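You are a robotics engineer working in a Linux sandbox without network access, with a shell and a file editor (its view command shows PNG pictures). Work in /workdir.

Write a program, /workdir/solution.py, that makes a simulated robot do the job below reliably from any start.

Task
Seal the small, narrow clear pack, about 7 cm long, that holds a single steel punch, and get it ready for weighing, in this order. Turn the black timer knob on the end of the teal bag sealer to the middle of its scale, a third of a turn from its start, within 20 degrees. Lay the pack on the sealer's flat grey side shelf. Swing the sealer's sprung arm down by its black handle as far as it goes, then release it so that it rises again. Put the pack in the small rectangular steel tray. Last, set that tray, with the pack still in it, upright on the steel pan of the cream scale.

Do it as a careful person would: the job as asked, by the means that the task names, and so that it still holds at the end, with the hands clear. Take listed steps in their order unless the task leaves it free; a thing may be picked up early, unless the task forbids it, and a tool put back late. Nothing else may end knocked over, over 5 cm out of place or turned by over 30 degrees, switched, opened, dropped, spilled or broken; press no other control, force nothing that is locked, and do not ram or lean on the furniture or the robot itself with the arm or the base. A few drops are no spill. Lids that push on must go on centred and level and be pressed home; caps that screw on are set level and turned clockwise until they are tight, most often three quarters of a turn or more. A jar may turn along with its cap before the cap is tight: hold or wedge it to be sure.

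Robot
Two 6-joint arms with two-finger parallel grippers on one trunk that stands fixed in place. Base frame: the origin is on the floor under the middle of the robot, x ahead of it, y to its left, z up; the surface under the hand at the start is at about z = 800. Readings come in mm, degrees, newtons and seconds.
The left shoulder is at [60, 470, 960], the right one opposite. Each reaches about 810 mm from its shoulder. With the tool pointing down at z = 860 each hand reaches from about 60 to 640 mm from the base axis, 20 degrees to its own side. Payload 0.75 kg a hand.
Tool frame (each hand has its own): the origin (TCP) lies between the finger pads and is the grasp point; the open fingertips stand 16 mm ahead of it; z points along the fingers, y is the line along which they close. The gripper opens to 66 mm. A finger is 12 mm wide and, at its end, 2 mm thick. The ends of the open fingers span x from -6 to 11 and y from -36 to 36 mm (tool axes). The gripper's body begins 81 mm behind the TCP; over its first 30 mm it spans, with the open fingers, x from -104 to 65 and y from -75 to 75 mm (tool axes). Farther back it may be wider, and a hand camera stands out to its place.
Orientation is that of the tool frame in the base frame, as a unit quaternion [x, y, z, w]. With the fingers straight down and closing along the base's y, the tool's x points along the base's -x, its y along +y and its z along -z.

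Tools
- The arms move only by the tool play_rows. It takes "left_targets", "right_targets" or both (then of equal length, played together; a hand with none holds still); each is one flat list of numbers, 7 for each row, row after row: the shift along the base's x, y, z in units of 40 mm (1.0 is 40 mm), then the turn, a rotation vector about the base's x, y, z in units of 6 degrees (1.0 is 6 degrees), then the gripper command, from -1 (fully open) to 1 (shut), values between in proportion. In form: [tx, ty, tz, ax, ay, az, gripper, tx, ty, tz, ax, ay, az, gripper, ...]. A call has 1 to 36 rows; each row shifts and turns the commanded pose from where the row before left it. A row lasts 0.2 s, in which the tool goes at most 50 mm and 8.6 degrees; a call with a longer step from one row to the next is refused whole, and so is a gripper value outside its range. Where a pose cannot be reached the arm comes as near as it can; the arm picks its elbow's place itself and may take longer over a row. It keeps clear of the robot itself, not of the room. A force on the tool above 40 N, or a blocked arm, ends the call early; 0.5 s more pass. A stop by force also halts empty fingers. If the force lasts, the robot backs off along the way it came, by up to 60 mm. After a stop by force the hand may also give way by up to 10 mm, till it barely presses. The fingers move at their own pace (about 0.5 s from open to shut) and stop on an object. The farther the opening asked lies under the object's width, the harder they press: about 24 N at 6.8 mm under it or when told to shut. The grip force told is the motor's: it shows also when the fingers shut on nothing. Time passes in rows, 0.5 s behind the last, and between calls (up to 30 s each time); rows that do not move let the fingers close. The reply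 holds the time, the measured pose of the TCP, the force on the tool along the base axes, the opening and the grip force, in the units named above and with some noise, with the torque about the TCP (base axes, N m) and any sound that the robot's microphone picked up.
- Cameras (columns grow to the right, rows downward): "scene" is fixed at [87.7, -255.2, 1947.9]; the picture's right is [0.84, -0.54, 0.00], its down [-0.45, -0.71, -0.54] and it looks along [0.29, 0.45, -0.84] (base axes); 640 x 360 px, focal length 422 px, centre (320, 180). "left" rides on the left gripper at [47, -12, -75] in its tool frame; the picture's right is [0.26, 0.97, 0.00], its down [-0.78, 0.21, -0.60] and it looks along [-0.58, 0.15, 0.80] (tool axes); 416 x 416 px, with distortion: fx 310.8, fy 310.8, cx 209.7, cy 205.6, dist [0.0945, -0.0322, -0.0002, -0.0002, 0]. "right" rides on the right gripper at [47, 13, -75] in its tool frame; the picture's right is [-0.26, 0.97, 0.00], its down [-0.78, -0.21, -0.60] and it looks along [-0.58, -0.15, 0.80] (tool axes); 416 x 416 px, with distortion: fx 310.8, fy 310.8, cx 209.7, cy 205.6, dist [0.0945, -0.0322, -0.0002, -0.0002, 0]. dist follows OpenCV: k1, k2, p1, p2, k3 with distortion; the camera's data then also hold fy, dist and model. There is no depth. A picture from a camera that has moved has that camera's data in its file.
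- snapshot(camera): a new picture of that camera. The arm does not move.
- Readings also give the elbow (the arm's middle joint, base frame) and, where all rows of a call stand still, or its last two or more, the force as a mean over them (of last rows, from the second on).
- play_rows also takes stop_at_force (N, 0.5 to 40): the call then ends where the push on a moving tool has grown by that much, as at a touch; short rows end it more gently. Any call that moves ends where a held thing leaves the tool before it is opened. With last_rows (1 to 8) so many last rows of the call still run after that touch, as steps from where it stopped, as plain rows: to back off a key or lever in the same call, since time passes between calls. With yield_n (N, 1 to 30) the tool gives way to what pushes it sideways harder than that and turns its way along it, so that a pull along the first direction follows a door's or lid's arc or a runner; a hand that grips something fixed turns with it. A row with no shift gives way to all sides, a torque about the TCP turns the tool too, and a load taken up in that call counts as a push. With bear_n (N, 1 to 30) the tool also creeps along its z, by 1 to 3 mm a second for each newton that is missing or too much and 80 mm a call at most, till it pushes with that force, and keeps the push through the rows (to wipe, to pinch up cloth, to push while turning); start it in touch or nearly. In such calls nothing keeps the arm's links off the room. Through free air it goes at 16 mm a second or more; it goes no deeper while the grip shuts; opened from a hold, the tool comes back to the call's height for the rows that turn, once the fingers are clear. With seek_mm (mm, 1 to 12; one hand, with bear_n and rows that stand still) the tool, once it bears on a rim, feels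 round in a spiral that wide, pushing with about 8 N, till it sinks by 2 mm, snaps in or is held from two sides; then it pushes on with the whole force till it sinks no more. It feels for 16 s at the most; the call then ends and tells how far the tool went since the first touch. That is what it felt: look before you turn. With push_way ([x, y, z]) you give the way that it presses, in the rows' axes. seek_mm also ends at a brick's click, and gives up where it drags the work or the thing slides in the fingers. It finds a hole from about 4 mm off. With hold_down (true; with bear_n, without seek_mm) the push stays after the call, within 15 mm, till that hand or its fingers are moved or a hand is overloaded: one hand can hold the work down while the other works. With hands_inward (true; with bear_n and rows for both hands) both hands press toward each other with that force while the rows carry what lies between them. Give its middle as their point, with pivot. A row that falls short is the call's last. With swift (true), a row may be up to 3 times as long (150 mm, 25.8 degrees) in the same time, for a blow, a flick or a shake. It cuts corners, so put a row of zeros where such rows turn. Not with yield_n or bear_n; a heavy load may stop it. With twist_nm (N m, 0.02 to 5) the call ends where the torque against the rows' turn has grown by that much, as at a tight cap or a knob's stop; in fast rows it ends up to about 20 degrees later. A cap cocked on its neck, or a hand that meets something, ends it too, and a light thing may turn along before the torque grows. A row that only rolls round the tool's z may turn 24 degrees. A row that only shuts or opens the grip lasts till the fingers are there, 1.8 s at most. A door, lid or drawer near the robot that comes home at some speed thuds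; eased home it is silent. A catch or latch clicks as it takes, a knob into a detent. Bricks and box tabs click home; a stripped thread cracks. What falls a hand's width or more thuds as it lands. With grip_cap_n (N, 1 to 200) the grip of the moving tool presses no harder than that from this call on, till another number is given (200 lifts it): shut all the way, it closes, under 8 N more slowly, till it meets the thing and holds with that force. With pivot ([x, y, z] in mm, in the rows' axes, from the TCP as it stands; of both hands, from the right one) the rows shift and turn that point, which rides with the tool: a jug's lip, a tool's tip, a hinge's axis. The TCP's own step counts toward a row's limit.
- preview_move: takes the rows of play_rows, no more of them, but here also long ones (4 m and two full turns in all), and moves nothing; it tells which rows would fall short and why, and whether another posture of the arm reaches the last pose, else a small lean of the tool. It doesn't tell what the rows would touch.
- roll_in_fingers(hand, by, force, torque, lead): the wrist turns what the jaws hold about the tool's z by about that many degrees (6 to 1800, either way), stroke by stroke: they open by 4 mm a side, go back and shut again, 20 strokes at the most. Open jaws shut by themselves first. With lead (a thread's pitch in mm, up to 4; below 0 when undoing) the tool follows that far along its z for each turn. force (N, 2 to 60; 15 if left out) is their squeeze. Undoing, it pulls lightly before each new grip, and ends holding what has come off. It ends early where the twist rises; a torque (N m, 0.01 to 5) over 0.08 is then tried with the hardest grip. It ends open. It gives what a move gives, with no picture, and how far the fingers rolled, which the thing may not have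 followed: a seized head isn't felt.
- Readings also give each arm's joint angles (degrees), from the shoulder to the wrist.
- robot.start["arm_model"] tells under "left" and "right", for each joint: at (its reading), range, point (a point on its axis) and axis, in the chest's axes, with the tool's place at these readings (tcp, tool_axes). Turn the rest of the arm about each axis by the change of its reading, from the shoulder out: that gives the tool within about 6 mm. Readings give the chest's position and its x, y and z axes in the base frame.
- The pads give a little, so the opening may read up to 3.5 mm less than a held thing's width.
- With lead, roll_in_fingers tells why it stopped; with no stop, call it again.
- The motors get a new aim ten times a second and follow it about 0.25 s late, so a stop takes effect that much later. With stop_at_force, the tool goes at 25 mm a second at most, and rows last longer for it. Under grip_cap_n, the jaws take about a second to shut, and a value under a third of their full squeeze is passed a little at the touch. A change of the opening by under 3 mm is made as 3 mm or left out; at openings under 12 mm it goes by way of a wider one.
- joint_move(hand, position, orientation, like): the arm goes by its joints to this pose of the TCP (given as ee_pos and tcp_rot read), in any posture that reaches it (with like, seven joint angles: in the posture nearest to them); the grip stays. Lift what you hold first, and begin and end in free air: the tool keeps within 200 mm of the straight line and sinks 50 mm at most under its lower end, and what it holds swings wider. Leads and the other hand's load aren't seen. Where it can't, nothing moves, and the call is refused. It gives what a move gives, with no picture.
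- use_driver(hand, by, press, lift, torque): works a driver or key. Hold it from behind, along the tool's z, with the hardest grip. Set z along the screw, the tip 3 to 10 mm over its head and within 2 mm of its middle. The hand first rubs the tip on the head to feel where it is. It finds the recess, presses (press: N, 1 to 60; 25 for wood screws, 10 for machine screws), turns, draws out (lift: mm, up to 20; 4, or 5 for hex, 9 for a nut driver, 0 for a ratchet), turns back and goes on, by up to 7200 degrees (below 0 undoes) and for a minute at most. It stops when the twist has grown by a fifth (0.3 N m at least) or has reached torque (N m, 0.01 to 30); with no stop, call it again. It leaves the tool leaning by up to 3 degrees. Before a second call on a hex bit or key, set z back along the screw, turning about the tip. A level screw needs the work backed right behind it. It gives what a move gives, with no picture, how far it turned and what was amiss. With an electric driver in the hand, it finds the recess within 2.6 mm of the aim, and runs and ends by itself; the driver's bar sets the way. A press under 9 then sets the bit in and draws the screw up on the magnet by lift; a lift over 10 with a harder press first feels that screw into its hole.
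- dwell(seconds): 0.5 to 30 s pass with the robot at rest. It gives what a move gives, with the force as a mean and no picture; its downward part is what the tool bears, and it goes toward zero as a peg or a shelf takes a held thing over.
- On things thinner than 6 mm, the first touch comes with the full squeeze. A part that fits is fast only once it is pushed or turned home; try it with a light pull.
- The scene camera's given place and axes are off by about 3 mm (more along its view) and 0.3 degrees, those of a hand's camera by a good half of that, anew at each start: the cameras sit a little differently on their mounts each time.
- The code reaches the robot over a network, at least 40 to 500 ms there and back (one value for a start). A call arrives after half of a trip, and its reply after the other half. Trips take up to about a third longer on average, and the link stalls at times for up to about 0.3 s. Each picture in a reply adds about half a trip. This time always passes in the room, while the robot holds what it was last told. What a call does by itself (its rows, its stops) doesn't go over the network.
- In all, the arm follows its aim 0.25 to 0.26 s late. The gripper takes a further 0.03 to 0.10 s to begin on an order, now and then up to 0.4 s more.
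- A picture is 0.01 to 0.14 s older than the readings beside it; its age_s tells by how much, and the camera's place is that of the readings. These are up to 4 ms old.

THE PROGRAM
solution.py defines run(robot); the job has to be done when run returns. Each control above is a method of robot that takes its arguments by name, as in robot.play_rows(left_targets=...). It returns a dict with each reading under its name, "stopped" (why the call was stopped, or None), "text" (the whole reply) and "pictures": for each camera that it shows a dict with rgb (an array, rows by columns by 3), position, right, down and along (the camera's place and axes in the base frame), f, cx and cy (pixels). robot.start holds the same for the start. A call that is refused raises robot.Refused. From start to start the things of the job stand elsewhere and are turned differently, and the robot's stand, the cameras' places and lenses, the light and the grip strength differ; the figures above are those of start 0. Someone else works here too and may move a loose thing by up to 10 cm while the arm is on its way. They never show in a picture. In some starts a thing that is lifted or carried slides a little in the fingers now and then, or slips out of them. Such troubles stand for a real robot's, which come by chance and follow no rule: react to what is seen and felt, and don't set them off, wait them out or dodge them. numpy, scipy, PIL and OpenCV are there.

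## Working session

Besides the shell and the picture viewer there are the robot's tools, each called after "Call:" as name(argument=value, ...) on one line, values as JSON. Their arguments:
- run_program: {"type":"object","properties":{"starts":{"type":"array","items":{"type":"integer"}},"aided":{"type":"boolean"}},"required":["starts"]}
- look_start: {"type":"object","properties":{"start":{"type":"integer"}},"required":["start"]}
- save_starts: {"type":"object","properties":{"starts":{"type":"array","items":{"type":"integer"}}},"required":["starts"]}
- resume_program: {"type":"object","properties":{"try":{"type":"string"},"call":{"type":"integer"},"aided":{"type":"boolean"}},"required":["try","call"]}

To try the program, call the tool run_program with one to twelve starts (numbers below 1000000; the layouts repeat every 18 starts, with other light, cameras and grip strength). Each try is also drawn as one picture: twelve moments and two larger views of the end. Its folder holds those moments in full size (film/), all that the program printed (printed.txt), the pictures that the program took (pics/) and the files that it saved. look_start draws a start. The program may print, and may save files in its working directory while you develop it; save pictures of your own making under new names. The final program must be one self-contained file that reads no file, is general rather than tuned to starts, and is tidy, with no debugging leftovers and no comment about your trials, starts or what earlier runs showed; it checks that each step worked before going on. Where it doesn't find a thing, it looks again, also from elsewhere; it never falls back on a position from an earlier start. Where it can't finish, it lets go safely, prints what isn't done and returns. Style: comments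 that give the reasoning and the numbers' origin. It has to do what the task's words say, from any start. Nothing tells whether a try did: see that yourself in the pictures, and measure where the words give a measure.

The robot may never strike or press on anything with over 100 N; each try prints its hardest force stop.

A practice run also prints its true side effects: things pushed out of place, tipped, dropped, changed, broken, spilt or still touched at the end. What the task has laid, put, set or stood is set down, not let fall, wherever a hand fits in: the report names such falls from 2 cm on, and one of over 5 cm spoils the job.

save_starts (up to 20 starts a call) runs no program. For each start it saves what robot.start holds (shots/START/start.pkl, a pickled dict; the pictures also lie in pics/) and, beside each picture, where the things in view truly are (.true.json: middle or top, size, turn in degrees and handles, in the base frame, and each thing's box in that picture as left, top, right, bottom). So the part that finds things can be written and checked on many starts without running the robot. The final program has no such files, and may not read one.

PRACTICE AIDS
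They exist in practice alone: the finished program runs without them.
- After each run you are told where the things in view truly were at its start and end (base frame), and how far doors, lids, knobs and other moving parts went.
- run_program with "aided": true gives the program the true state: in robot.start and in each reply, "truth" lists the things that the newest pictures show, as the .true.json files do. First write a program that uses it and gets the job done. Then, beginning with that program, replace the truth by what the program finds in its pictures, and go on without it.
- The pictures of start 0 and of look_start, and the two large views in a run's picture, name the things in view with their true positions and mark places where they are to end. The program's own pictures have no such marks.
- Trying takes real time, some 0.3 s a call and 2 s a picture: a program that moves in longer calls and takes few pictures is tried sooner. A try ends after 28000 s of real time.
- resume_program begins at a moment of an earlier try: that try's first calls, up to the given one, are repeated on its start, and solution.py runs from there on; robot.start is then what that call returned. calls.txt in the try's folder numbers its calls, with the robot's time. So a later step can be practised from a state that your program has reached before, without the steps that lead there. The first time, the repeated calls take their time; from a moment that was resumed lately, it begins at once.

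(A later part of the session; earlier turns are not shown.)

```bash
cd /workdir && cat src/d_finders.py src/e_planning.py
```

```text
def sealer_match(view, teal, sealer, swing=0.0):
    """How well the picture agrees with a sealer so placed: the balance in pixels, and as a share of its paint."""
    black = np.clip((np.median(view.grey[::4, ::4]) - view.grey - 0.3) / 0.4, 0, 1) * (1 - teal)
    paint, dark = np.zeros((2, *teal.shape), np.uint8)
    for name, box in sealer_parts(sealer, swing).items():
        corners = box.corners(-2)  # smooth painting adds about 2 mm all round
        view.paint(paint, corners, 255 * (name in ("body", "hinge", "lever")))
        view.paint(dark, corners, 255 * (name in ("knob", "handle")))
    balance = ((paint * (2 * teal - 1) + dark * (2 * black - 1)) * view.free).sum()
    return balance / 255, balance / max((paint * view.free).sum(), 1)


def find_sealer(view):
    """Fit the sealer's boxes to the teal and the black in the scene picture."""
    teal = view.teal() * view.free
    spots = view.on_level(np.argwhere(teal > 0.6)[:, ::-1], BENCH_Z + SHELF_Z)
    if len(spots) < 200:
        return None
    spots = spots[np.linalg.norm(spots - np.median(spots, axis=0), axis=1) < 280]  # leaves out small teal things
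    middle = spots.mean(axis=0) - SHELF_Z * Z
    length = np.linalg.eigh(np.cov(spots[:, :2].T))[1][:, 1]

    def pose(numbers):  # turning it about its middle keeps the numbers independent; a third of a degree is as 1 mm
        return Frame.flat(middle + [*numbers[:2], 0], numbers[2] / 3) * Frame(-210 * X)

    def misfit(numbers):
        return -sealer_match(view, teal, pose(numbers))[0]

    def refine(numbers, size):
        simplex = numbers + size * np.vstack([-np.ones(3) / 3, np.eye(3)])
        return minimize(misfit, numbers, method="Nelder-Mead",
                        options={"initial_simplex": simplex, "xatol": size / 20, "fatol": np.inf}).x

    fits = [refine(np.array([0, 0, 3 * (bearing(length) + yaw)]), 40) for yaw in (-8, 8, 172, 188)]
    sealer = pose(refine(min(fits, key=misfit), 8))
    return sealer if sealer_match(view, teal, sealer)[1] > 0.6 else None


class TopView:
    """A square of one level as if seen from straight above; rows run along the frame's x."""

    def __init__(self, view, frame, half, pixel):
        marks = np.arange(-half, half + pixel, pixel)
        self.pixel = pixel
        self.points = frame.origin + marks[:, None, None] * frame.axes[:, 0] + marks[:, None] * frame.axes[:, 1]
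        self.pixels = view.project(self.points).astype(np.float32)
        self.seen = cv2.erode(np.float32(self.of(view.free) > 0.99), np.ones((3, 3)))

    def of(self, image):
        return cv2.remap(image, self.pixels, None, cv2.INTER_LINEAR)

    def slopes(self, image):
        """How steeply the image changes along x and along y, for each mm."""
        return [np.abs(slope) for slope in np.gradient(self.of(image), self.pixel)]

    def mean(self, image, x, y, length, width, unseen=0.0):
        """For each spot, the mean over a rectangle whose middle lies at x, y from it."""
        size = [2 * int(side / self.pixel / 2) + 1 for side in (width, length)]
        mean = cv2.blur(np.float32(np.where(self.seen, image, unseen)), size)
        return np.roll(mean, (-round(x / self.pixel), -round(y / self.pixel)), axis=(0, 1))


def sweep(view, centre, radius, rim, yaws, pixel, rate):
    """Rate every place within radius of centre at every yaw; returns (rating, pose) of the peaks, best first.

    Rim is how far beyond a place the rating looks.
    """
    peaks = []
    for yaw in yaws:
        top = TopView(view, Frame.flat(centre, yaw), radius + rim, pixel)
        rating = np.float32(rate(top))
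        peak = (rating == cv2.dilate(rating, np.ones((15, 15)))) & (rating > 0)
        peak &= np.linalg.norm(top.points - centre, axis=2) <= radius
        peaks += [(value, point, yaw) for value, point in zip(rating[peak], top.points[peak])]
    kept = []
    for value, point, yaw in sorted(peaks, key=lambda peak: -peak[0]):
        if all(np.linalg.norm(point - other.origin) > 25 for _, other in kept):
            kept.append((value, Frame.flat(point, yaw)))
            if len(kept) == 6:
                break
    return kept


def rate_outline(top, image, across, along, plain):
    """How well straight edges show, on the whole and at their weakest.

    Across lists the edges that cross x, each as (x, y, length); along, those that run with it.
    Plain is the slope of an edge that leaves no doubt.
    """
    by_x, by_y = top.slopes(image)
    edge_x, edge_y = (np.clip((a - b) / plain, 0, 1) for a, b in ((by_x, by_y), (by_y, by_x)))
    wide = 2 * top.pixel
    sides = [top.mean(edge_x, x, y, wide, length, 0.15) for x, y, length in across]
    sides += [top.mean(edge_y, x, y, length, wide, 0.15) for x, y, length in along]
    return np.exp(np.mean(np.log(np.array(sides) + 0.02), axis=0))


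def find_scale(view, centre, radius):
    """The scale in the scene picture, by its pan's four edges and the outline of the keys beside it."""
    x, y = PAN_HALF

    def rate(top):
        return rate_outline(top, view.grey, [(-x, 0, 190), (x, 0, 190), (148, 0, 190)],
                            [(0, -y, 170), (0, y, 170), (121, -y, 45), (121, y, 45)], 0.03)

    centre = np.r_[centre[:2], BENCH_Z + PAN_Z - 5]
    peaks = sweep(view, centre, radius, 190, np.arange(0, 360, 4), 4.0, rate)
    return [(rating, pose + (5 - PAN_Z) * Z) for rating, pose in peaks]


def find_trays(view, centre, radius, yaws, pixel):
    """Places where the tray may stand on the level of centre, by the four straight parts of its rim."""
    x, y = TRAY_HALF - 1

    def rate(top):
        return rate_outline(top, view.grey, [(-x, 0, 56), (x, 0, 56)],
                            [(sx * 27, sy * y, 54) for sx in (-1, 1) for sy in (-1, 1)], 0.03)

    return [(rating, pose + -TRAY_RIM * Z) for rating, pose in sweep(view, centre + TRAY_RIM * Z, radius, 75, yaws, pixel, rate)]


def find_packs(view, centre, radius):
    """Places where the pack may lie on the level of centre, in the scene picture.

    There the film hardly shows, but the punch's highlights make a bar of fine detail that stops at
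    both ends, with an even, light surface all round it.
    """
    detail = view.grey - cv2.GaussianBlur(view.grey, (0, 0), 1.2)
    detail = np.sqrt(cv2.GaussianBlur(detail ** 2, (0, 0), 0.7))
    light = np.percentile(view.grey, 75)  # the bench
    calm = np.median(detail[np.abs(view.grey - light) < 0.1])

    def rate(top):
        busy, grey, unseen = np.log(top.of(detail) + calm), top.of(view.grey), np.log(3 * calm)
        bar = [top.mean(busy, x, 0, 20, 10, unseen) for x in (-19, 0, 19)]
        ends = [top.mean(busy, x, y, 16, 10, unseen) for x in (-52, 52) for y in (-8, 0, 8)]
        sides = [top.mean(busy, 0, y, 50, 8, unseen) for y in (-17, 17)]
        shades = [top.mean(grey, x, y, 20, 10, light) for x, y in ((-22, -14), (-22, 14), (22, -14), (22, 14), (0, 0))]
        inside = (np.min(bar, axis=0) + np.mean(bar, axis=0)) / 2
        around = np.maximum(np.max(ends, axis=0), np.mean(sides, axis=0))
        uneven = np.maximum(np.ptp(shades, axis=0) - 0.2, 0)
        dark = np.maximum(light - np.min(shades, axis=0) - 0.4, 0)
        return inside - around - 2 * uneven - dark

    peaks = sweep(view, centre + PUNCH_HEIGHT * Z, radius, 65, np.arange(0, 180, 7.5), 2.0, rate)
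    return [(rating, pose + -PUNCH_HEIGHT * Z) for rating, pose in peaks]


# ---------------------------------------------------------------------------- planning

HOVER = 40.0  # height above a grip from which the hand goes straight down, and to which it lifts


class Choices:
    """A stack of poses, each with a cost. A cost of 1 is about that of a pose at some limit."""

    def __init__(self, poses, costs):
        self.poses, self.costs = poses, np.asarray(costs, float)


def flat_choices(frame, spots, yaws):
    """Every pairing of a spot (x, y, z, cost) with a yaw (degrees, cost), both given in a frame."""
    table = np.array([(*spot, *yaw) for spot in spots for yaw in yaws], float)
    return Choices(frame * Frame.flat(table[:, :3], table[:, 4]), table[:, 3] + table[:, 5])


def leaning_grips(places, floor):
    """Grips at places (x, y, yaw, cost) of a thing, with the fingertips down on its floor.

    The hand leans along the thing only, so that its jaws stay upright. Leaning gives it reach, but
    from 45 degrees on its camera comes down to the surface.
    """
    x, y, yaw, cost, pitch = np.array([(*place, pitch) for place in places for pitch in range(0, 51, 5)], float).T
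    axes = tool_axes(yaw, pitch)
    origins = np.c_[x, y, 0 * x] - 8 * axes[:, :, 2]  # the part of the pads that grips lies 8 mm ahead of the TCP
    origins[:, 2] = floor - axes[:, 2] @ (6, 0, 16)
    return Choices(Frame(origins, axes), cost)


class Cargo:
    """A thing to be carried.

    Slack lists by how much (skew, tilt, roll) the hand may take it off its proper grip. The fingers come
    at it by opening, hold it with force and then stand within held; they let go to release. It fills balls.
    """

    def __init__(self, name, grips, slack, opening, force, held, release, balls):
        self.name, self.grips = name, grips
        skew, tilt, roll = np.array(slack, float).T
        self.slack = Choices(Frame([0, 0, 0], turn(Z, skew) @ turn(X, roll) @ turn(Y, tilt)),
                             np.abs(skew) / 20 + np.abs(tilt) / 25 + np.abs(roll) / 10)
        self.opening, self.force, self.held, self.release = opening, force, held, release
        self.balls = np.array(balls, float)

    def load(self, grip):
        return np.c_[grip.local(self.balls[:, :3]), self.balls[:, 3]]


# The pack is soft and keeps a dent from about 7 N on; at 5 N the fingers stand 11 to 15 mm apart on it.
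# It turns into line as they shut, and in so light a grip it tips level as it is set down.
PACK = Cargo("pack", leaning_grips([(0, 0, 0, 0), (0, 0, 180, 0)], 0.0),
             grid((-15, 0, 15), (-15, 0, 15), (-20, -10, 0, 10, 20)),
             opening=56, force=5, held=(4, 32), release=30, balls=[(x, 0, 15, 15) for x in (-24, 0, 24)])
# The tray is wider than the jaws, so they pinch a wall; held by a long wall it droops least.
TRAY = Cargo("tray", leaning_grips([(0, side * (TRAY_HALF[1] - 1), yaw, 0) for side in (-1, 1) for yaw in (0, 180)]
                                   + [(side * (TRAY_HALF[0] - 1), 0, yaw, 1.5) for side in (-1, 1) for yaw in (90, 270)],
                                   TRAY_FLOOR), [(0, 0, 0)],
             opening=24, force=200, held=(1, 8), release=20,
             balls=[(x * TRAY_HALF[0], y * TRAY_HALF[1], 3, 3) for x, y in grid((-1, 0, 1), (-1, 0, 1))])


def lean(tools):
    """By how much the fingers lean forward from straight down."""
    return np.degrees(np.arctan2(-tools.axes[..., 2, 0], -tools.axes[..., 2, 2]))


def rate_poses(hand, tools, opening, boxes, touching=()):
    """Postures for a stack of tool poses and their costs, by wrist side, with nearness to boxes counted in."""
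    joints, costs = postures(hand, tools)
    able = np.isfinite(costs)
    if able.any():
        costs[able] += 2 * unease(clearance(hand, joints[able], opening, boxes, touching), 25)
    return joints, costs


def rate_grips(hand, things, grips, opening, boxes, touching):
    """Postures and costs, by (wrist side, grip, thing's pose), for hovering over a thing and going down to it."""
    grip, thing = np.indices((len(grips), len(things.poses))).reshape(2, -1)
    tools = things.poses[thing] * grips[grip]
    joints, above = postures(hand, tools + HOVER * Z)
    costs = np.maximum(above, rate_poses(hand, tools, opening, boxes, touching)[1]) + things.costs[thing]
    costs += ((lean(tools) - 15) / 55) ** 2
    return joints.reshape(2, len(grips), -1, 6), costs.reshape(2, len(grips), -1)


def level_ways(start, end):
    """Corners of ways between two hovering poses that turn mainly about the upright, the plainest first."""
    spin = wrap(bearing(end.axes[:, 1]) - bearing(start.axes[:, 1]))
    for rise, back in ((0, 0), (0, 60), (45, 0), (80, 0), (0, 140), (80, 100)):
        for degrees in (spin, spin - 360 * np.sign(spin)):
            if abs(degrees) < 250:
                height = max(start.origin[2], end.origin[2]) + rise
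                first, last = (Frame([*pose.origin[:2], height], pose.axes) for pose in (start, end))
                yield [first, Frame((first.origin + last.origin) / 2 - back * X, turn(Z, degrees / 2) @ start.axes), last, end]


def plan_way(hand, joints, end, opening, boxes, load):
    """Corners of a level way from a posture to a pose of the tool that keeps arm and load clear, or None."""
    start = forward(hand, joints)[1]
    need = min(12.0, clearance(hand, joints[None], opening, boxes, load=load)[0] - 3)
    for corners in level_ways(start, end):
        along = follow(hand, joints, start.through(corners, 10, 3))
        if along is not None and clearance(hand, along, opening, boxes, load=load).min() > need:
            return corners
    return None


SUPPORTS = ("bench", "shelf", "scale", "tray", "pack")  # what the fingertips may come down on or beside


def supports(poses, boxes):
    """Names of the boxes that things so placed lie on or in."""
    return [name for name in SUPPORTS if name in boxes and (boxes[name].distance(poses.origin) < 6).any()]


def plan_placing(hand, joints, cargo, grip, goals, boxes):
    """For a hand that hovers with its cargo: the best of the goals and the way to above it, or None."""
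    targets, costs = rate_grips(hand, goals, Frame.join([grip]), cargo.release, boxes, supports(goals.poses, boxes))
    side = int(joints[4] < 0)
    costs = costs[side, 0] + np.abs(targets[side, 0] - joints).max(axis=1) / 400
    for index in np.argsort(costs)[:min(5, np.isfinite(costs).sum())]:
        goal = goals.poses[index]
        corners = plan_way(hand, joints, goal * grip + HOVER * Z, cargo.release, boxes, cargo.load(grip))
        if corners:
            return goal, corners
    return None


class Plan:
    """Which hand takes a thing by which grip; tool is its pose then, and joints its posture hovering above."""

    def __init__(self, cost, hand, joints, grip, tool):
        self.cost, self.hand, self.joints, self.grip, self.tool = cost, hand, joints, grip, tool


def plan_taking(cargo, pose, goals, boxes, hands=HANDS, extra=lambda tools: 0.0):
    """The best way to take a thing so that it can then be carried to one of the goals, or None.

    Extra gives further costs for a stack of tool poses.
    """
    starts = Choices(pose * cargo.slack.poses, cargo.slack.costs)
    grips, plans = cargo.grips.poses, []
    for hand in hands:
        joints, taking = rate_grips(hand, starts, grips, cargo.opening, boxes, supports(starts.poses, boxes))
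        placing = rate_grips(hand, goals, grips, cargo.release, boxes, supports(goals.poses, boxes))[1].min(axis=2)
        costs = taking + (placing + cargo.grips.costs + extra(pose * grips))[..., None]
        plans += [Plan(costs[side, g, s], hand, joints[side, g, s], grips[g], starts.poses[s] * grips[g])
                  for side, g, s in np.argwhere(np.isfinite(costs))]
    for plan in sorted(plans, key=lambda plan: plan.cost)[:25]:
        if plan_placing(plan.hand, plan.joints, cargo, plan.grip, goals, boxes):
            return plan
    return None


def with_onward_costs(cargo, stops, goals, boxes, most=np.inf):
    """The stops, each dearer by what it will cost to take the thing from there on to the goals."""
    onward = stops.costs + most
    for hand in HANDS:
        taking = rate_grips(hand, stops, cargo.grips.poses, cargo.opening, boxes,
                            supports(stops.poses, boxes))[1]
        placing = rate_grips(hand, goals, cargo.grips.poses, cargo.release, boxes, supports(goals.poses, boxes))[1]
        onward = np.minimum(onward, (taking + (placing.min(axis=2) + cargo.grips.costs)[..., None]).min(axis=(0, 1)))
    return Choices(stops.poses, onward)


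def bench_goals(sealer, cargo, boxes):
    """Free places on the bench between the robot and the scale, where a thing can change hands or grip."""
    goals = flat_choices(sealer, [(x, y, 0, 0) for x, y in grid((10, 60, 110), range(-480, -150, 60))],
                         [(yaw, 0) for yaw in range(0, 360, 30)])
    outline = goals.poses(cargo.balls[:, None, :3])
    gap = np.min([box.distance(outline) for name, box in boxes.items() if name != "bench"], axis=(0, 1))
    return Choices(goals.poses, unease(gap - cargo.balls[0, 3] - 10, 30))


def shelf_goals(sealer):
    """On the shelf's middle or a little toward the robot: 35 mm or more from its rim and clear of the jaws."""
    spots = [(x, y, SHELF_Z, (189 - x) / 150 + (-85 - y) / 100) for x in (145, 165, 189) for y in (-110, -85)]
    return flat_choices(sealer, spots, [(yaw, 0) for yaw in range(0, 360, 15)])


def tray_goals(tray):
    """Lengthwise in the tray, whose floor leaves the pack 21 mm at each end and 16 at each side."""
    yaws = [(end + skew, (skew / 16) ** 2) for end in (0, 180) for skew in (-16, -8, 0, 8, 16)]
    return flat_choices(tray, [(x, 0, TRAY_FLOOR, abs(x) / 25) for x in (-8, 0, 8)], yaws)


def pan_goals(scale):
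    """Near the pan's middle: within 21 mm of it the tray stays on the pan however it is turned."""
    spots = [(0, 0, PAN_Z, 0)] + [(*spot, PAN_Z, 0.4) for spot in ring(15.0, np.arange(0, 360, 45))]
    return flat_choices(scale, spots, [(yaw, 0) for yaw in range(0, 360, 15)])


def knob_tool(sealer, pitch, twist, back):
    """The tool with its pads on the knob, turned with it by twist, then drawn back along the fingers."""
    # The knob is too low for a level hand. With the pads' middle 6 mm in front of the knob's, the leaning
    # fingers cover most of it and stay 4 mm off the panel.
    return sealer * Frame(KNOB - 6 * X, turn(X, twist) @ tool_axes(0, pitch)) * Frame(-(8 + back) * Z)


def plan_knob(sealer, boxes):
    """Hand, wrist side, pitch and middle twist with which strokes of 60 degrees come easiest."""
    options = []
    for hand, pitch, middle in itertools.product(HANDS, (40, 45, 50, 55), (-15, -8, 0, 8, 15)):
        tools = Frame.join([knob_tool(sealer, pitch, middle + twist, back) for back, twist in
                            [(back, twist) for back in (0, 30) for twist in range(-30, 31, 10)] + [(70, 0)]])
        joints, costs = rate_poses(hand, tools, 44, boxes, ("knob", "body", "bench"))
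        spread = np.ptp(joints, axis=1).max(axis=1)  # large where the wrist would have to go round its stop
        costs = costs.max(axis=1) + (spread / 150) ** 4 + abs(middle) / 30 + abs(pitch - 50) / 20
        options += [(costs[side], hand, side, pitch, middle) for side in (0, 1)]
    cost, *choice = min(options)
    if cost > 20:
        raise Trouble("no hand reaches the knob")
    return choice


def handle_tool(sealer, axes, swing):
    """The tool with its shut fingertips on top of the handle, when that is swung down by so much."""
    return Frame(sealer(HINGE + turn(-Y, swing) @ (HANDLE_TOP - HINGE)) - 16 * axes[:, 2], axes)


def plan_lever(sealer, boxes):
    """Hand, posture above the handle and tool axes with which the sealer's arm is easiest to press."""
    yaw, pitch = grid(range(-90, 91, 15), (0, 10, 20, 30)).T
    axes, options = tool_axes(sealer.yaw + yaw, pitch), []
    for hand in HANDS:
        rated = [rate_poses(hand, Frame.join([handle_tool(sealer, a, swing) for a in axes]), 0,
                            {**boxes, **sealer_parts(sealer, max(swing, 0))}, ("handle", "lever", "jaw", "body"))
                 for swing in (-9, 0, 8, 16, LEVER_SWING)]
        joints, costs = (np.array(part) for part in zip(*rated))
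        costs = costs.max(axis=0) + np.ptp(joints, axis=0).max(axis=2) / 100 + (pitch / 40) ** 2 + np.abs(yaw) / 200
        side, best = np.unravel_index(costs.argmin(), costs.shape)
        options.append((costs[side, best], hand, joints[0, side, best], axes[best]))
    cost, *choice = min(options)
    if np.isinf(cost):
        raise Trouble("no hand reaches the handle")
    return choice
```

```bash
cd /workdir && cat src/f_arm.py src/g_job.py
```

```text
# ----------------------------------------------------------------------------- the arms

class Arm:
    """One arm. Its joints stick and sag by a centimetre or two, so every move starts from the pose as read."""

    def __init__(self, robot, hand):
        self.robot, self.hand = robot, hand
        self.opening = WIDE_OPEN  # as commanded
        self.cargo = self.grip = None  # what it holds, and the tool's pose in that thing's frame
        self.read(robot.start)
        self.mount = self.pose.inverse() * View(robot.start["pictures"][hand]).eye

    def read(self, reply):
        self.pose = Frame(reply[f"{self.hand}_ee_pos"], Rotation.from_quat(reply[f"{self.hand}_tcp_rot"]).as_matrix())
        self.joints = np.delete(reply[f"{self.hand}_joint angles"], 2) * JOINT_SIGNS[self.hand]  # the third is a dummy
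        self.width = reply[f"{self.hand}_grip_width"]
        self.stopped = reply.get("stopped")

    @property
    def side(self):
        return int(self.joints[4] < 0)

    @property
    def load(self):
        return self.cargo.load(self.grip) if self.cargo else ()

    def holds(self, cargo):
        return cargo.held[0] < self.width < cargo.held[1]

    def play(self, *corners, mm=20, degrees=6, **options):
        """Move in straight lines through poses, by at most so much a row."""
        poses = Frame.join([self.pose, self.pose.through(corners, mm, degrees)])
        turns = turn_vector(poses.axes[1:] @ poses.axes[:-1].swapaxes(1, 2))
        rows = np.c_[np.diff(poses.origin, axis=0) / 40, turns / 6, np.full(len(turns), 1 - 2 * self.opening / WIDE_OPEN)]
        for first in range(0, len(rows), 36):
            self.read(self.robot.play_rows(**{f"{self.hand}_targets": rows[first:first + 36].ravel().tolist()}, **options))
            if self.cargo and (not self.holds(self.cargo) or "left the" in (self.stopped or "")):
                name, self.cargo = self.cargo.name, None
                raise Trouble(f"the {name} slipped out of the fingers")
            if self.stopped:
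                if "stop_at_force" in options:
                    return
                raise Trouble(f"the {self.hand} arm was {self.stopped}")

    def reach(self, goal, within=5.0, mm=20):
        """Move straight to a pose, making up for the lag on the way and at the end."""
        for stop in self.pose.line_to(goal, 130, 45):
            self.play(stop, mm=mm)
        for _ in range(3):
            if self.pose.distance(goal) < within and self.pose.angle(goal) < 1 + within / 2:
                break
            self.play(goal)
        if self.pose.distance(goal) > 20:
            raise Trouble(f"the {self.hand} hand does not get where it should")

    def go(self, joints, boxes):
        """Take up a posture by a free way. Short legs keep the robot's own planner on that way."""
        corners = [self.joints, *route(self.hand, self.joints, joints, self.opening, boxes)]
        for start, end in zip(corners, corners[1:]):
            for posture in between(start, end, 75)[1:]:
                tool = forward(self.hand, posture)[1]
                self.read(self.robot.joint_move(
                    hand=self.hand, position=tool.origin.tolist(), orientation=Rotation.from_matrix(tool.axes).as_quat().tolist(),
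                    like=np.insert(posture * JOINT_SIGNS[self.hand], 2, 0).tolist()))
                if self.stopped:
                    raise Trouble(f"the {self.hand} arm was {self.stopped}")

    def open(self, opening):
        self.cargo = None
        if abs(opening - self.opening) > 1:
            self.opening = opening
            self.play(self.pose, grip_cap_n=200)

    def shut(self, force):
        self.opening = 0.0
        for _ in range(4):  # a light grip shuts slowly
            before = self.width
            self.play(self.pose, grip_cap_n=force)
            if before - self.width < 1:
                break

    def press_on(self, way, most, give):
        """Go on a way by small steps until the hand stays behind by give; returns by how much, or None after most.

        The force reading is mostly friction, but a hand that is under way follows each further step in
        full until it meets something. From then on each mm that it stays behind is about 1.7 N.
        """
        origin, behind = self.pose.origin, [0.0, 0.0]
        while (self.pose.origin - origin) @ way < most:
            before = self.pose.origin
            self.play(self.pose + 4 * way)
            behind.append(4 - (self.pose.origin - before) @ way)
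            if sum(behind[-3:]) > give and behind[-1] > 2:
                return sum(behind[-3:])
        return None

    def lower(self, tool, level):
        """Come down from above a pose until the fingertips, or what they hold, rest on a level."""
        tips = tool(grid((-6, 6), (-self.width / 2, self.width / 2), (16,)))
        tool = tool + (level - tips[:, 2].min()) * Z
        for height in (28, 20, 13):  # heights read up to 9 mm wrong
            if self.pose.origin[2] > tool.origin[2] + height + 2:
                self.play(tool + height * Z, mm=8, stop_at_force=20)
        pressed = self.press_on(-Z, self.pose.origin[2] - tool.origin[2] + 16, 3.5)
        if pressed is None:
            raise Trouble(f"the {self.hand} hand met nothing where it came down")
        self.play(self.pose + (pressed + 1) * Z)
        return self.pose.origin[2] - tool.origin[2]

    def masked(self, view, tool):
        """Mark where fingers and load hide the room from the hand's camera."""
        view.tool = tool
        for side in (-1, 1):
            view.hide(tool(finger_outline(side, self.width, 2.5)))
        if self.cargo:
            view.hide(tool(self.grip.local(grid((-48, 48), (-16, 16), (-3, 34)))))
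        return view

    def view(self):
        view = View(self.robot.snapshot(camera=self.hand)["pictures"][self.hand])
        return self.masked(view, view.eye * self.mount.inverse())

    def vantages(self, points, axes, distance, boxes):
        """Poses with one of these tool axes from which the camera sees points well, the best first, with postures."""
        view = View(self.robot.start["pictures"][self.hand])
        self.masked(view, view.eye * self.mount.inverse())
        centre = points.mean(axis=0)
        spots = grid(range(-80, 21, 20), range(-60, 61, 20), distance * np.array([1, 1.25, 1.6, 2.1]))  # of centre, tool frame
        which, spot = np.indices((len(axes.costs), len(spots))).reshape(2, -1)
        tools = Frame(centre, axes.poses.axes[which]) * Frame(-spots[spot])
        seen = view.sees(view.tool((points - tools.origin[:, None]) @ tools.axes)).mean(axis=1)
        ray = centre + np.linspace(0.25, 1, 6)[:, None, None] * (tools(self.mount.origin) - centre)
        blocked = np.any([box.distance(ray) < 8 for name, box in boxes.items() if name not in ("bench", "pack", "tray")], axis=(0, 1))
        joints, costs = postures(self.hand, tools)
        costs += axes.costs[which] + 8 * (1 - seen) + 4 * blocked + 1.5 * np.linalg.norm(spots[spot], axis=1) / distance
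        if self.cargo:
            costs[1 - self.side] = np.inf
        side, index = np.unravel_index(np.argsort(costs, axis=None)[:min(1500, np.isfinite(costs).sum())], costs.shape)
        if not len(index):
            return []
        joints = joints[side, index]
        gap = clearance(self.hand, joints, self.width, boxes, load=self.load)
        costs = costs[side, index] + 2 * unease(gap - 14, 16) + np.abs(joints - self.joints).max(axis=1) / 300
        return [(tools[index[i]], joints[i]) for i in np.argsort(costs)[:8] if np.isfinite(costs[i])]


# ------------------------------------------------------------------------------ the job

PARKED = np.array([0.0, -19, 91, 0, 108, 0])  # high, and outside the scene camera's view of the work
WORK_MIDDLE, WORK_RADIUS = np.array([470.0, 0.0, BENCH_Z]), 380.0  # all of the bench that the hands reach between them


class Job:
    def __init__(self, robot):
        self.robot = robot
        self.arms = {hand: Arm(robot, hand) for hand in HANDS}
        self.sealer = self.scale = self.tray = self.pack = None

    def boxes(self, *without):
        boxes = dict(FURNITURE, **(sealer_parts(self.sealer) if self.sealer is not None else {}))
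        for name, shape in (("scale", scale_box), ("tray", tray_box), ("pack", pack_box)):
            if getattr(self, name) is not None:
                boxes[name] = shape(getattr(self, name))
        return {name: box for name, box in boxes.items() if name not in without}

    def park(self, *but):
        for arm in self.arms.values():
            if arm not in but and np.abs(arm.joints - PARKED).max() > 6:
                arm.go(PARKED, self.boxes())

    def arm(self, hand):
        """The arm that is to work next, with the other one out of its way."""
        self.park(self.arms[hand])
        return self.arms[hand]

    # ---- looking

    def scene(self):
        view = View(self.robot.snapshot(camera="scene")["pictures"]["scene"])
        for arm in self.arms.values():
            centres, radii, _ = arm_balls(arm.hand, arm.joints[None], arm.width, arm.load)
            view.hide_balls(centres[:, 0], radii + 10)
        view.hide(FURNITURE["deck"].corners(10))
        return view

    def aim_camera(self, arm, points, distance, like):
        """Bring a hand's camera to see points from about so far beyond the fingertips, facing as like does."""
        facing = bearing(like.axes[:, 1]) - 90
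        if arm.cargo:  # it must stay level
            turns = np.array([0, -20, 20, -45, 45])
            axes = Choices(Frame([0, 0, 0], turn(Z, turns) @ like.axes), np.abs(turns) / 40)
        else:  # from steeply above, a wrong height misleads least
            turns, pitch = grid((0, -20, 20, -45, 45, -90, 90, 180), (5, 20, 35, 45)).T
            axes = Choices(Frame([0, 0, 0], tool_axes(facing + turns, pitch)),
                           np.abs(turns) / 40 + np.abs(pitch - 20) / 30 + np.abs(pitch - lean(like)) / 60)
            arm.open(WIDE_OPEN)
        boxes = self.boxes(arm.cargo and arm.cargo.name)
        for tool, joints in arm.vantages(points, axes, distance, boxes):
            if not arm.cargo:
                arm.go(joints, boxes)
                return arm.view()
            corners = plan_way(arm.hand, arm.joints, tool, arm.width, boxes, arm.load)
            if corners:
                self.follow(arm, corners)
                return arm.view()
        raise Trouble(f"the {arm.hand} hand cannot get a view")

    # ---- carrying

    @staticmethod
    def follow(arm, corners):
        for corner in corners:
            if arm.pose.distance(corner) > 6 or arm.pose.angle(corner) > 4:
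                arm.reach(corner, 8)

    def plan(self, cargo, goals, hands=HANDS, like=None):
        def extra(tools):
            costs = np.zeros(len(tools))
            if like is not None:  # a grip like the one that the hand has looked from
                costs += np.linalg.norm(turn_vector(tools.axes @ like.axes.T), axis=1) / 90
            if cargo is TRAY and self.pack is not None:  # the wall that leaves the inner finger most room
                costs += 2 * np.clip(1 - (pack_box(self.pack).distance(tools([0, 0, 14]))) / 20, 0, 2) ** 2
            return costs

        boxes = self.boxes("pack", cargo.name)
        return plan_taking(cargo, getattr(self, cargo.name), goals, boxes, hands, extra)

    def take(self, cargo, goals):
        """Look closely at a thing, grip it so that it can be brought to the goals, and lift it.

        Returns the arm and the goals; where no grip will do for them, these are places to change grip.
        """
        for _ in range(4):
            aims, plan = goals, self.plan(cargo, goals)
            if plan is None:
                boxes = self.boxes("pack", cargo.name)
                aims = with_onward_costs(cargo, bench_goals(self.sealer, cargo, boxes), goals, boxes)
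                plan = self.plan(cargo, aims)
            if plan is None:
                raise Trouble(f"no hand can get at the {cargo.name}")
            arm, believed = self.arm(plan.hand), getattr(self, cargo.name)
            (self.watch_pack if cargo is PACK else self.watch_tray)(arm, plan.tool)
            if getattr(self, cargo.name).distance(believed) < 35:
                plan = self.plan(cargo, aims, [arm.hand], plan.tool)
                if plan:
                    break
        else:
            raise Trouble(f"the {cargo.name} is not where a hand can take it")

        arm.go(plan.joints, self.boxes(*{"pack"} & {cargo.name}))
        arm.open(cargo.opening)
        arm.reach(plan.tool + HOVER * Z, 3)
        early = arm.lower(plan.tool, getattr(self, cargo.name).origin[2] + TRAY_FLOOR * (cargo is TRAY))
        if early > 13:
            raise Trouble(f"a finger came down on the {cargo.name}")
        arm.shut(cargo.force)
        if not arm.holds(cargo):
            raise Trouble(f"the fingers missed the {cargo.name}")
        arm.cargo, arm.grip = cargo, plan.grip
        arm.reach(plan.tool + (HOVER + early) * Z, 6, mm=10)
        return arm, aims

    def put(self, arm, goals):
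        """Carry what an arm holds to the best of the goals, set it down and lift the hand off."""
        cargo = arm.cargo
        placing = plan_placing(arm.hand, arm.joints, cargo, arm.grip, goals, self.boxes("pack", cargo.name))
        if placing is None:
            raise Trouble(f"there is no way to carry the {cargo.name}")
        goal, corners = placing
        self.follow(arm, corners)
        arm.reach(corners[-1], 3)
        arm.lower(goal * arm.grip, goal.origin[2] + TRAY_FLOOR * (cargo is TRAY))
        if cargo is TRAY and self.pack is not None:
            self.pack = goal * self.tray.inverse() * self.pack
        setattr(self, cargo.name, goal)
        arm.open(cargo.release)
        arm.reach(arm.pose + (HOVER + 10) * Z, 8, mm=10)

    # ---- the steps

    def set_timer(self):
        hand, side, pitch, middle = plan_knob(self.sealer, self.boxes())
        arm = self.arm(hand)
        arm.open(WIDE_OPEN)
        arm.go(postures(hand, Frame.join([knob_tool(self.sealer, pitch, middle, 70)]))[0][side, 0], self.boxes())
        sealer, _ = self.read_dial(arm, self.sealer)
        for _ in range(6):
            arm.reach(knob_tool(sealer, pitch, middle, 35))
            arm.open(WIDE_OPEN)
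            sealer, pointer = self.read_dial(arm, sealer)
            if abs(pointer) < 8:  # the middle of the scale is straight up; the pointer is read to about 4 degrees
                arm.reach(knob_tool(sealer, pitch, middle, 70), 10)
                return
            twists = middle + np.linspace(-0.5, 0.5, 11) * np.clip(-1.03 * pointer, -64, 64)  # the wrist lags a little
            arm.open(44)
            for back, within in ((22, 3), (9, 2), (0, 1.5)):
                arm.reach(knob_tool(sealer, pitch, twists[0], back), within, mm=8)
            arm.shut(20)
            if abs(arm.width - 2 * KNOB_RADIUS) < 6:
                # The fingers have centred the hand on the knob; the turn goes on from there.
                held = sealer + (arm.pose.origin - knob_tool(sealer, pitch, twists[0], 0).origin)
                arm.play(*[knob_tool(held, pitch, twist, 0) for twist in twists[1:]], degrees=4)
            arm.open(44)
            arm.reach(arm.pose * Frame(-25 * Z), 8)
        raise Trouble("the knob does not come to the middle")

    def swing_lever(self):
        hand, joints, axes = plan_lever(self.sealer, self.boxes())
        arm = self.arm(hand)
        arm.go(joints, self.boxes())
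        self.look_at_handle(arm)
        arm.shut(10)

        def arc(start, end):
            return [handle_tool(self.sealer, axes, swing) for swing in np.linspace(start, end, 6)[1:]]

        arm.reach(handle_tool(self.sealer, axes, -5), 2)
        for start, end in ((-5, 3), (3, 11), (11, 16), (16, 18)):
            arm.play(*arc(start, end), mm=8)
        # A clear 7 mm of staying behind tells the stop from the spring.
        bottom = handle_tool(self.sealer, axes, LEVER_SWING).origin[2]
        pressed = arm.press_on(-Z, arm.pose.origin[2] - bottom + 16, 7)
        depth = arm.pose.origin[2] - bottom
        arm.play(*arc(LEVER_SWING, 0), mm=10)  # going up with it keeps it from springing
        arm.reach(handle_tool(self.sealer, axes, -9), 8)
        self.park()
        if pressed is None or depth > 12:
            raise Trouble("the sealer's arm did not go down to its stop")
```

```bash
cd /workdir && cat dev/aided.py dev/util.py dev/mont.py
```

```text
import pickle,traceback,time
np.set_printoptions(suppress=True,precision=1,linewidth=250)
LOG=[]
class Spy:
    def __init__(s,r): s.r=r;s.start=r.start;s.Refused=r.Refused;s.last=r.start;s.truth={t['name']:t for t in r.start.get('truth',[])};s.tag='';s.n=0
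    def __getattr__(s,name):
        def f(**kw):
            r=getattr(s.r,name)(**kw);s.n+=1
            for t in r.get('truth') or []: s.truth[t['name']]=t
            if name=='snapshot':
                c=kw['camera'];LOG.append(dict(tag=s.tag,cam=c,pic=r['pictures'][c],read={k:v for k,v in s.last.items() if k not in('pictures','truth')},truth=list(s.truth.values()),info=dict(INFO)));print(s.n,'snap',len(LOG)-1,c,s.tag);return r
            h=kw.get('hand') or ('left' if 'left_targets' in kw else 'right')
            d=np.array(r[h+'_ee_pos'])-s.last[h+'_ee_pos'];s.last=r
            c=np.reshape(kw[h+'_targets'],(-1,7))[:,:3].sum(0)*40 if name=='play_rows' else np.array(kw['position'])-r[h+'_ee_pos'] if 'position' in kw else ''
            import sys;fr=sys._getframe(1);who=[]
            while fr and len(who)<3:
                if fr.f_code.co_name not in('play','<listcomp>'): who.append(fr.f_code.co_name)
                fr=fr.f_back
            print(f"{s.n} {r['clock']:.1f} {h[0]} {name[:4]} {'<'.join(who[:2])}",np.array(r[h+'_ee_pos']),'cmd',c,'got',d,'f',np.array(r[h+'_wrist_force']).round(),'w',r[h+'_grip_width'],np.delete(r[h+'_joint angles'],2).round() if name=='joint_move' else '',(r['stopped'] or '')[:200],*[l for l in r['text'].split('\n') if 'hear' in l or 'short' in l or 'reach' in l])
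            return r
        return f
INFO={}
def packpose(t):
    if 'yaw' in t: return Frame.flat(t['centre'],t['yaw']+82)
    c=np.array(t['corners'])[:,:2];c=c-c.mean(0);return Frame.flat(t['centre'],bearing(np.linalg.svd(c)[2][0]))
class Aided(Job):
    def T(s,n): return s.robot.truth[n]
    def true_pack(s):
        p=packpose(s.T('wrapped punch'));z=p.origin[2]
        lv=875 if z>860 and abs(s.sealer.local(p.origin)[1]+90)<80 else 874 if z>860 else 804 if tray_box(s.true_tray()).distance(p.origin)<5 else 800
        return Frame.flat([*p.origin[:2],lv],p.yaw)
    def true_tray(s):
        t=s.T('small parts tray');return Frame.flat([*t['centre'][:2],870 if t['centre'][2]>860 else 800],t['yaw'])
    def snapscene(s,tag):
        s.robot.tag=tag;return s.scene()
    def note(s,tag,arm):
        s.robot.tag=tag;INFO.clear();INFO.update({n:(getattr(s,n).origin.copy(),getattr(s,n).yaw) for n in('sealer','scale','tray','pack') if getattr(s,n) is not None})
        if arm.cargo: INFO['grip']=(arm.cargo.name,arm.grip.origin.copy(),arm.grip.axes.copy())
    def read_dial(s,arm,sealer):
        s.note('dial',arm);seen,a=find_dial(arm.view(),sealer)
        print('DIAL',seen.pose.origin+KNOB-s.T('sealing time dial')['centre'],seen.tilt,round(seen.support,2),a,'true',s.T('sealing time dial')['now']-120)
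        return seen.pose,a
    def look_at_handle(s,arm):
        s.note('handle',arm);arm.view()
    def watch_pack(s,arm,like,ds=(110,55)):
        for d in ds:
            s.note(f'pack{d}',arm);s.aim_camera(arm,s.pack(grid((-45,0,45),(-25,25),(8,))),d,like);s.pack=s.true_pack()
    def watch_tray(s,arm,like):
        s.note('trayheld' if arm.cargo else 'tray',arm);s.aim_camera(arm,s.tray(grid((-70,0,70),(-45,45),(20,))),80,like);s.tray=s.true_tray()
        if not arm.cargo: s.pack=s.true_pack()
def run(robot):
    robot=Spy(robot);j=Aided(robot)
    _shut=Arm.shut
    def shut(a,f):
        if f in(5,200): j.note('down%d'%f,a);a.view()
        _shut(a,f)
    Arm.shut=shut
    try:
        j.park();v=j.snapscene('survey');j.sealer=find_sealer(v);j.scale=j.sealer+[283,-299,0];j.tray=j.true_tray();j.pack=j.true_pack()
        print('sealer',j.sealer.origin,j.sealer.yaw)
        j.set_timer();j.park();j.sealer=find_sealer(j.snapscene('survey'));print('sealer',j.sealer.origin,j.sealer.yaw)
        g=with_onward_costs(PACK,shelf_goals(j.sealer),tray_goals(j.tray),j.boxes('pack'),6)
        arm,aims=j.take(PACK,g);j.put(arm,aims);j.watch_pack(arm,arm.pose,(70,));j.park();j.snapscene('onshelf');print('PACK',j.sealer.local(j.pack.origin))
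        j.swing_lever();j.snapscene('afterlever');j.pack=j.true_pack();j.tray=j.true_tray()
        arm,aims=j.take(PACK,tray_goals(j.tray));like=plan_placing(arm.hand,arm.joints,PACK,arm.grip,aims,j.boxes('pack'))[0]*arm.grip
        j.watch_tray(arm,like);j.put(arm,tray_goals(j.tray));j.park();j.snapscene('intray');j.pack=j.true_pack();j.tray=j.true_tray();print('PACK',j.tray.local(j.pack.origin))
        arm,aims=j.take(TRAY,pan_goals(j.scale));j.snapscene('traylifted');print(j.T('small parts tray'));j.put(arm,aims);j.watch_tray(arm,arm.pose);j.park();j.snapscene('end')
        print('TRAY',j.scale.local(j.tray.origin),'PACK',j.tray.local(j.pack.origin))
    except Exception: print(traceback.format_exc())
    finally: pickle.dump(LOG,open('log.pkl','wb'))
import sys,pickle,glob,json,os
sys.path.insert(0,'/workdir/dev')
from mont import mont,lab
exec(''.join(open(f).read() for f in sorted(glob.glob('/workdir/src/*.py'))))
np.set_printoptions(suppress=True,precision=1,linewidth=200)
def TT(truth,name):
    l=[t for t in truth if t['name']==name];return l[0] if l else None
def logview(l):
    c=l['cam']
    if c=='scene': return View(l['pic'])
    r=l['read'];tool=Frame(r[c+'_ee_pos'],Rotation.from_quat(r[c+'_tcp_rot']).as_matrix())
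    v=View(l['pic'],tool)
    for s in(-1,1): v.hide(tool(finger_outline(s,r[c+'_grip_width'],2.5)))
    return v
def draw(v,pts,im=None,col=(0,0,255),s=1):
    if im is None:
        im=np.ascontiguousarray(v.rgb[:,:,::-1]).astype(np.uint8);im[v.free<.5,0]=120
        if s!=1: im=cv2.resize(im,None,fx=s,fy=s,interpolation=cv2.INTER_CUBIC)
    for u in v.project(np.reshape(pts,(-1,3))):
        u=(u+.5)*s-.5
        if 0<=u[0]<im.shape[1]-1 and 0<=u[1]<im.shape[0]-1: im[int(round(u[1])),int(round(u[0]))]=col
    return im
def shot(s):
    d=pickle.load(open(f'/workdir/shots/{s}/start.pkl','rb'));t=json.load(open(f'/workdir/shots/{s}/pics/000_scene.true.json'))['things']
    return d,t
def rect(v,fr,hx,hy,px):
    P=np.stack([*np.meshgrid(np.arange(-hx,hx,px),np.arange(-hy,hy,px),indexing='ij')],-1);P=np.concatenate([P,0*P[...,:1]],-1)
    return cv2.remap(v.rgb,v.project(fr(P)).astype(np.float32),None,cv2.INTER_CUBIC).clip(0,255).astype(np.uint8)
def packpose(t):
    if 'yaw' in t: return Frame.flat(t['centre'],t['yaw']+90)
    c=np.array(t['corners'])[:,:2];c=c-c.mean(0);return Frame.flat(t['centre'],bearing(np.linalg.svd(c)[2][0]))
import pickle,sys,cv2,numpy as np
def mont(ims,cols,out,scale=1):
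    h=max(i.shape[0] for i in ims);w=max(i.shape[1] for i in ims)
    ims=[np.pad(i,((0,h-i.shape[0]),(0,w-i.shape[1]),(0,0))) for i in ims]
    while len(ims)%cols: ims.append(np.zeros_like(ims[0]))
    m=np.vstack([np.hstack(ims[i:i+cols]) for i in range(0,len(ims),cols)])
    if scale!=1: m=cv2.resize(m,None,fx=scale,fy=scale,interpolation=cv2.INTER_AREA if scale<1 else cv2.INTER_CUBIC)
    cv2.imwrite(out,m)
def lab(rgb,t):
    im=np.ascontiguousarray(rgb[:,:,::-1]).copy();cv2.putText(im,t,(4,im.shape[0]-8),0,.5,(0,255,255),1);return im
if __name__=='__main__':
    L=pickle.load(open(sys.argv[1]+'/log.pkl','rb'));key=sys.argv[2]
    mont([lab(l['pic']['rgb'],f"{i} {l['tag']}") for i,l in enumerate(L) if any(l['tag'].startswith(k) for k in key.split(','))],int(sys.argv[4]) if len(sys.argv)>4 else 4,sys.argv[3])
```

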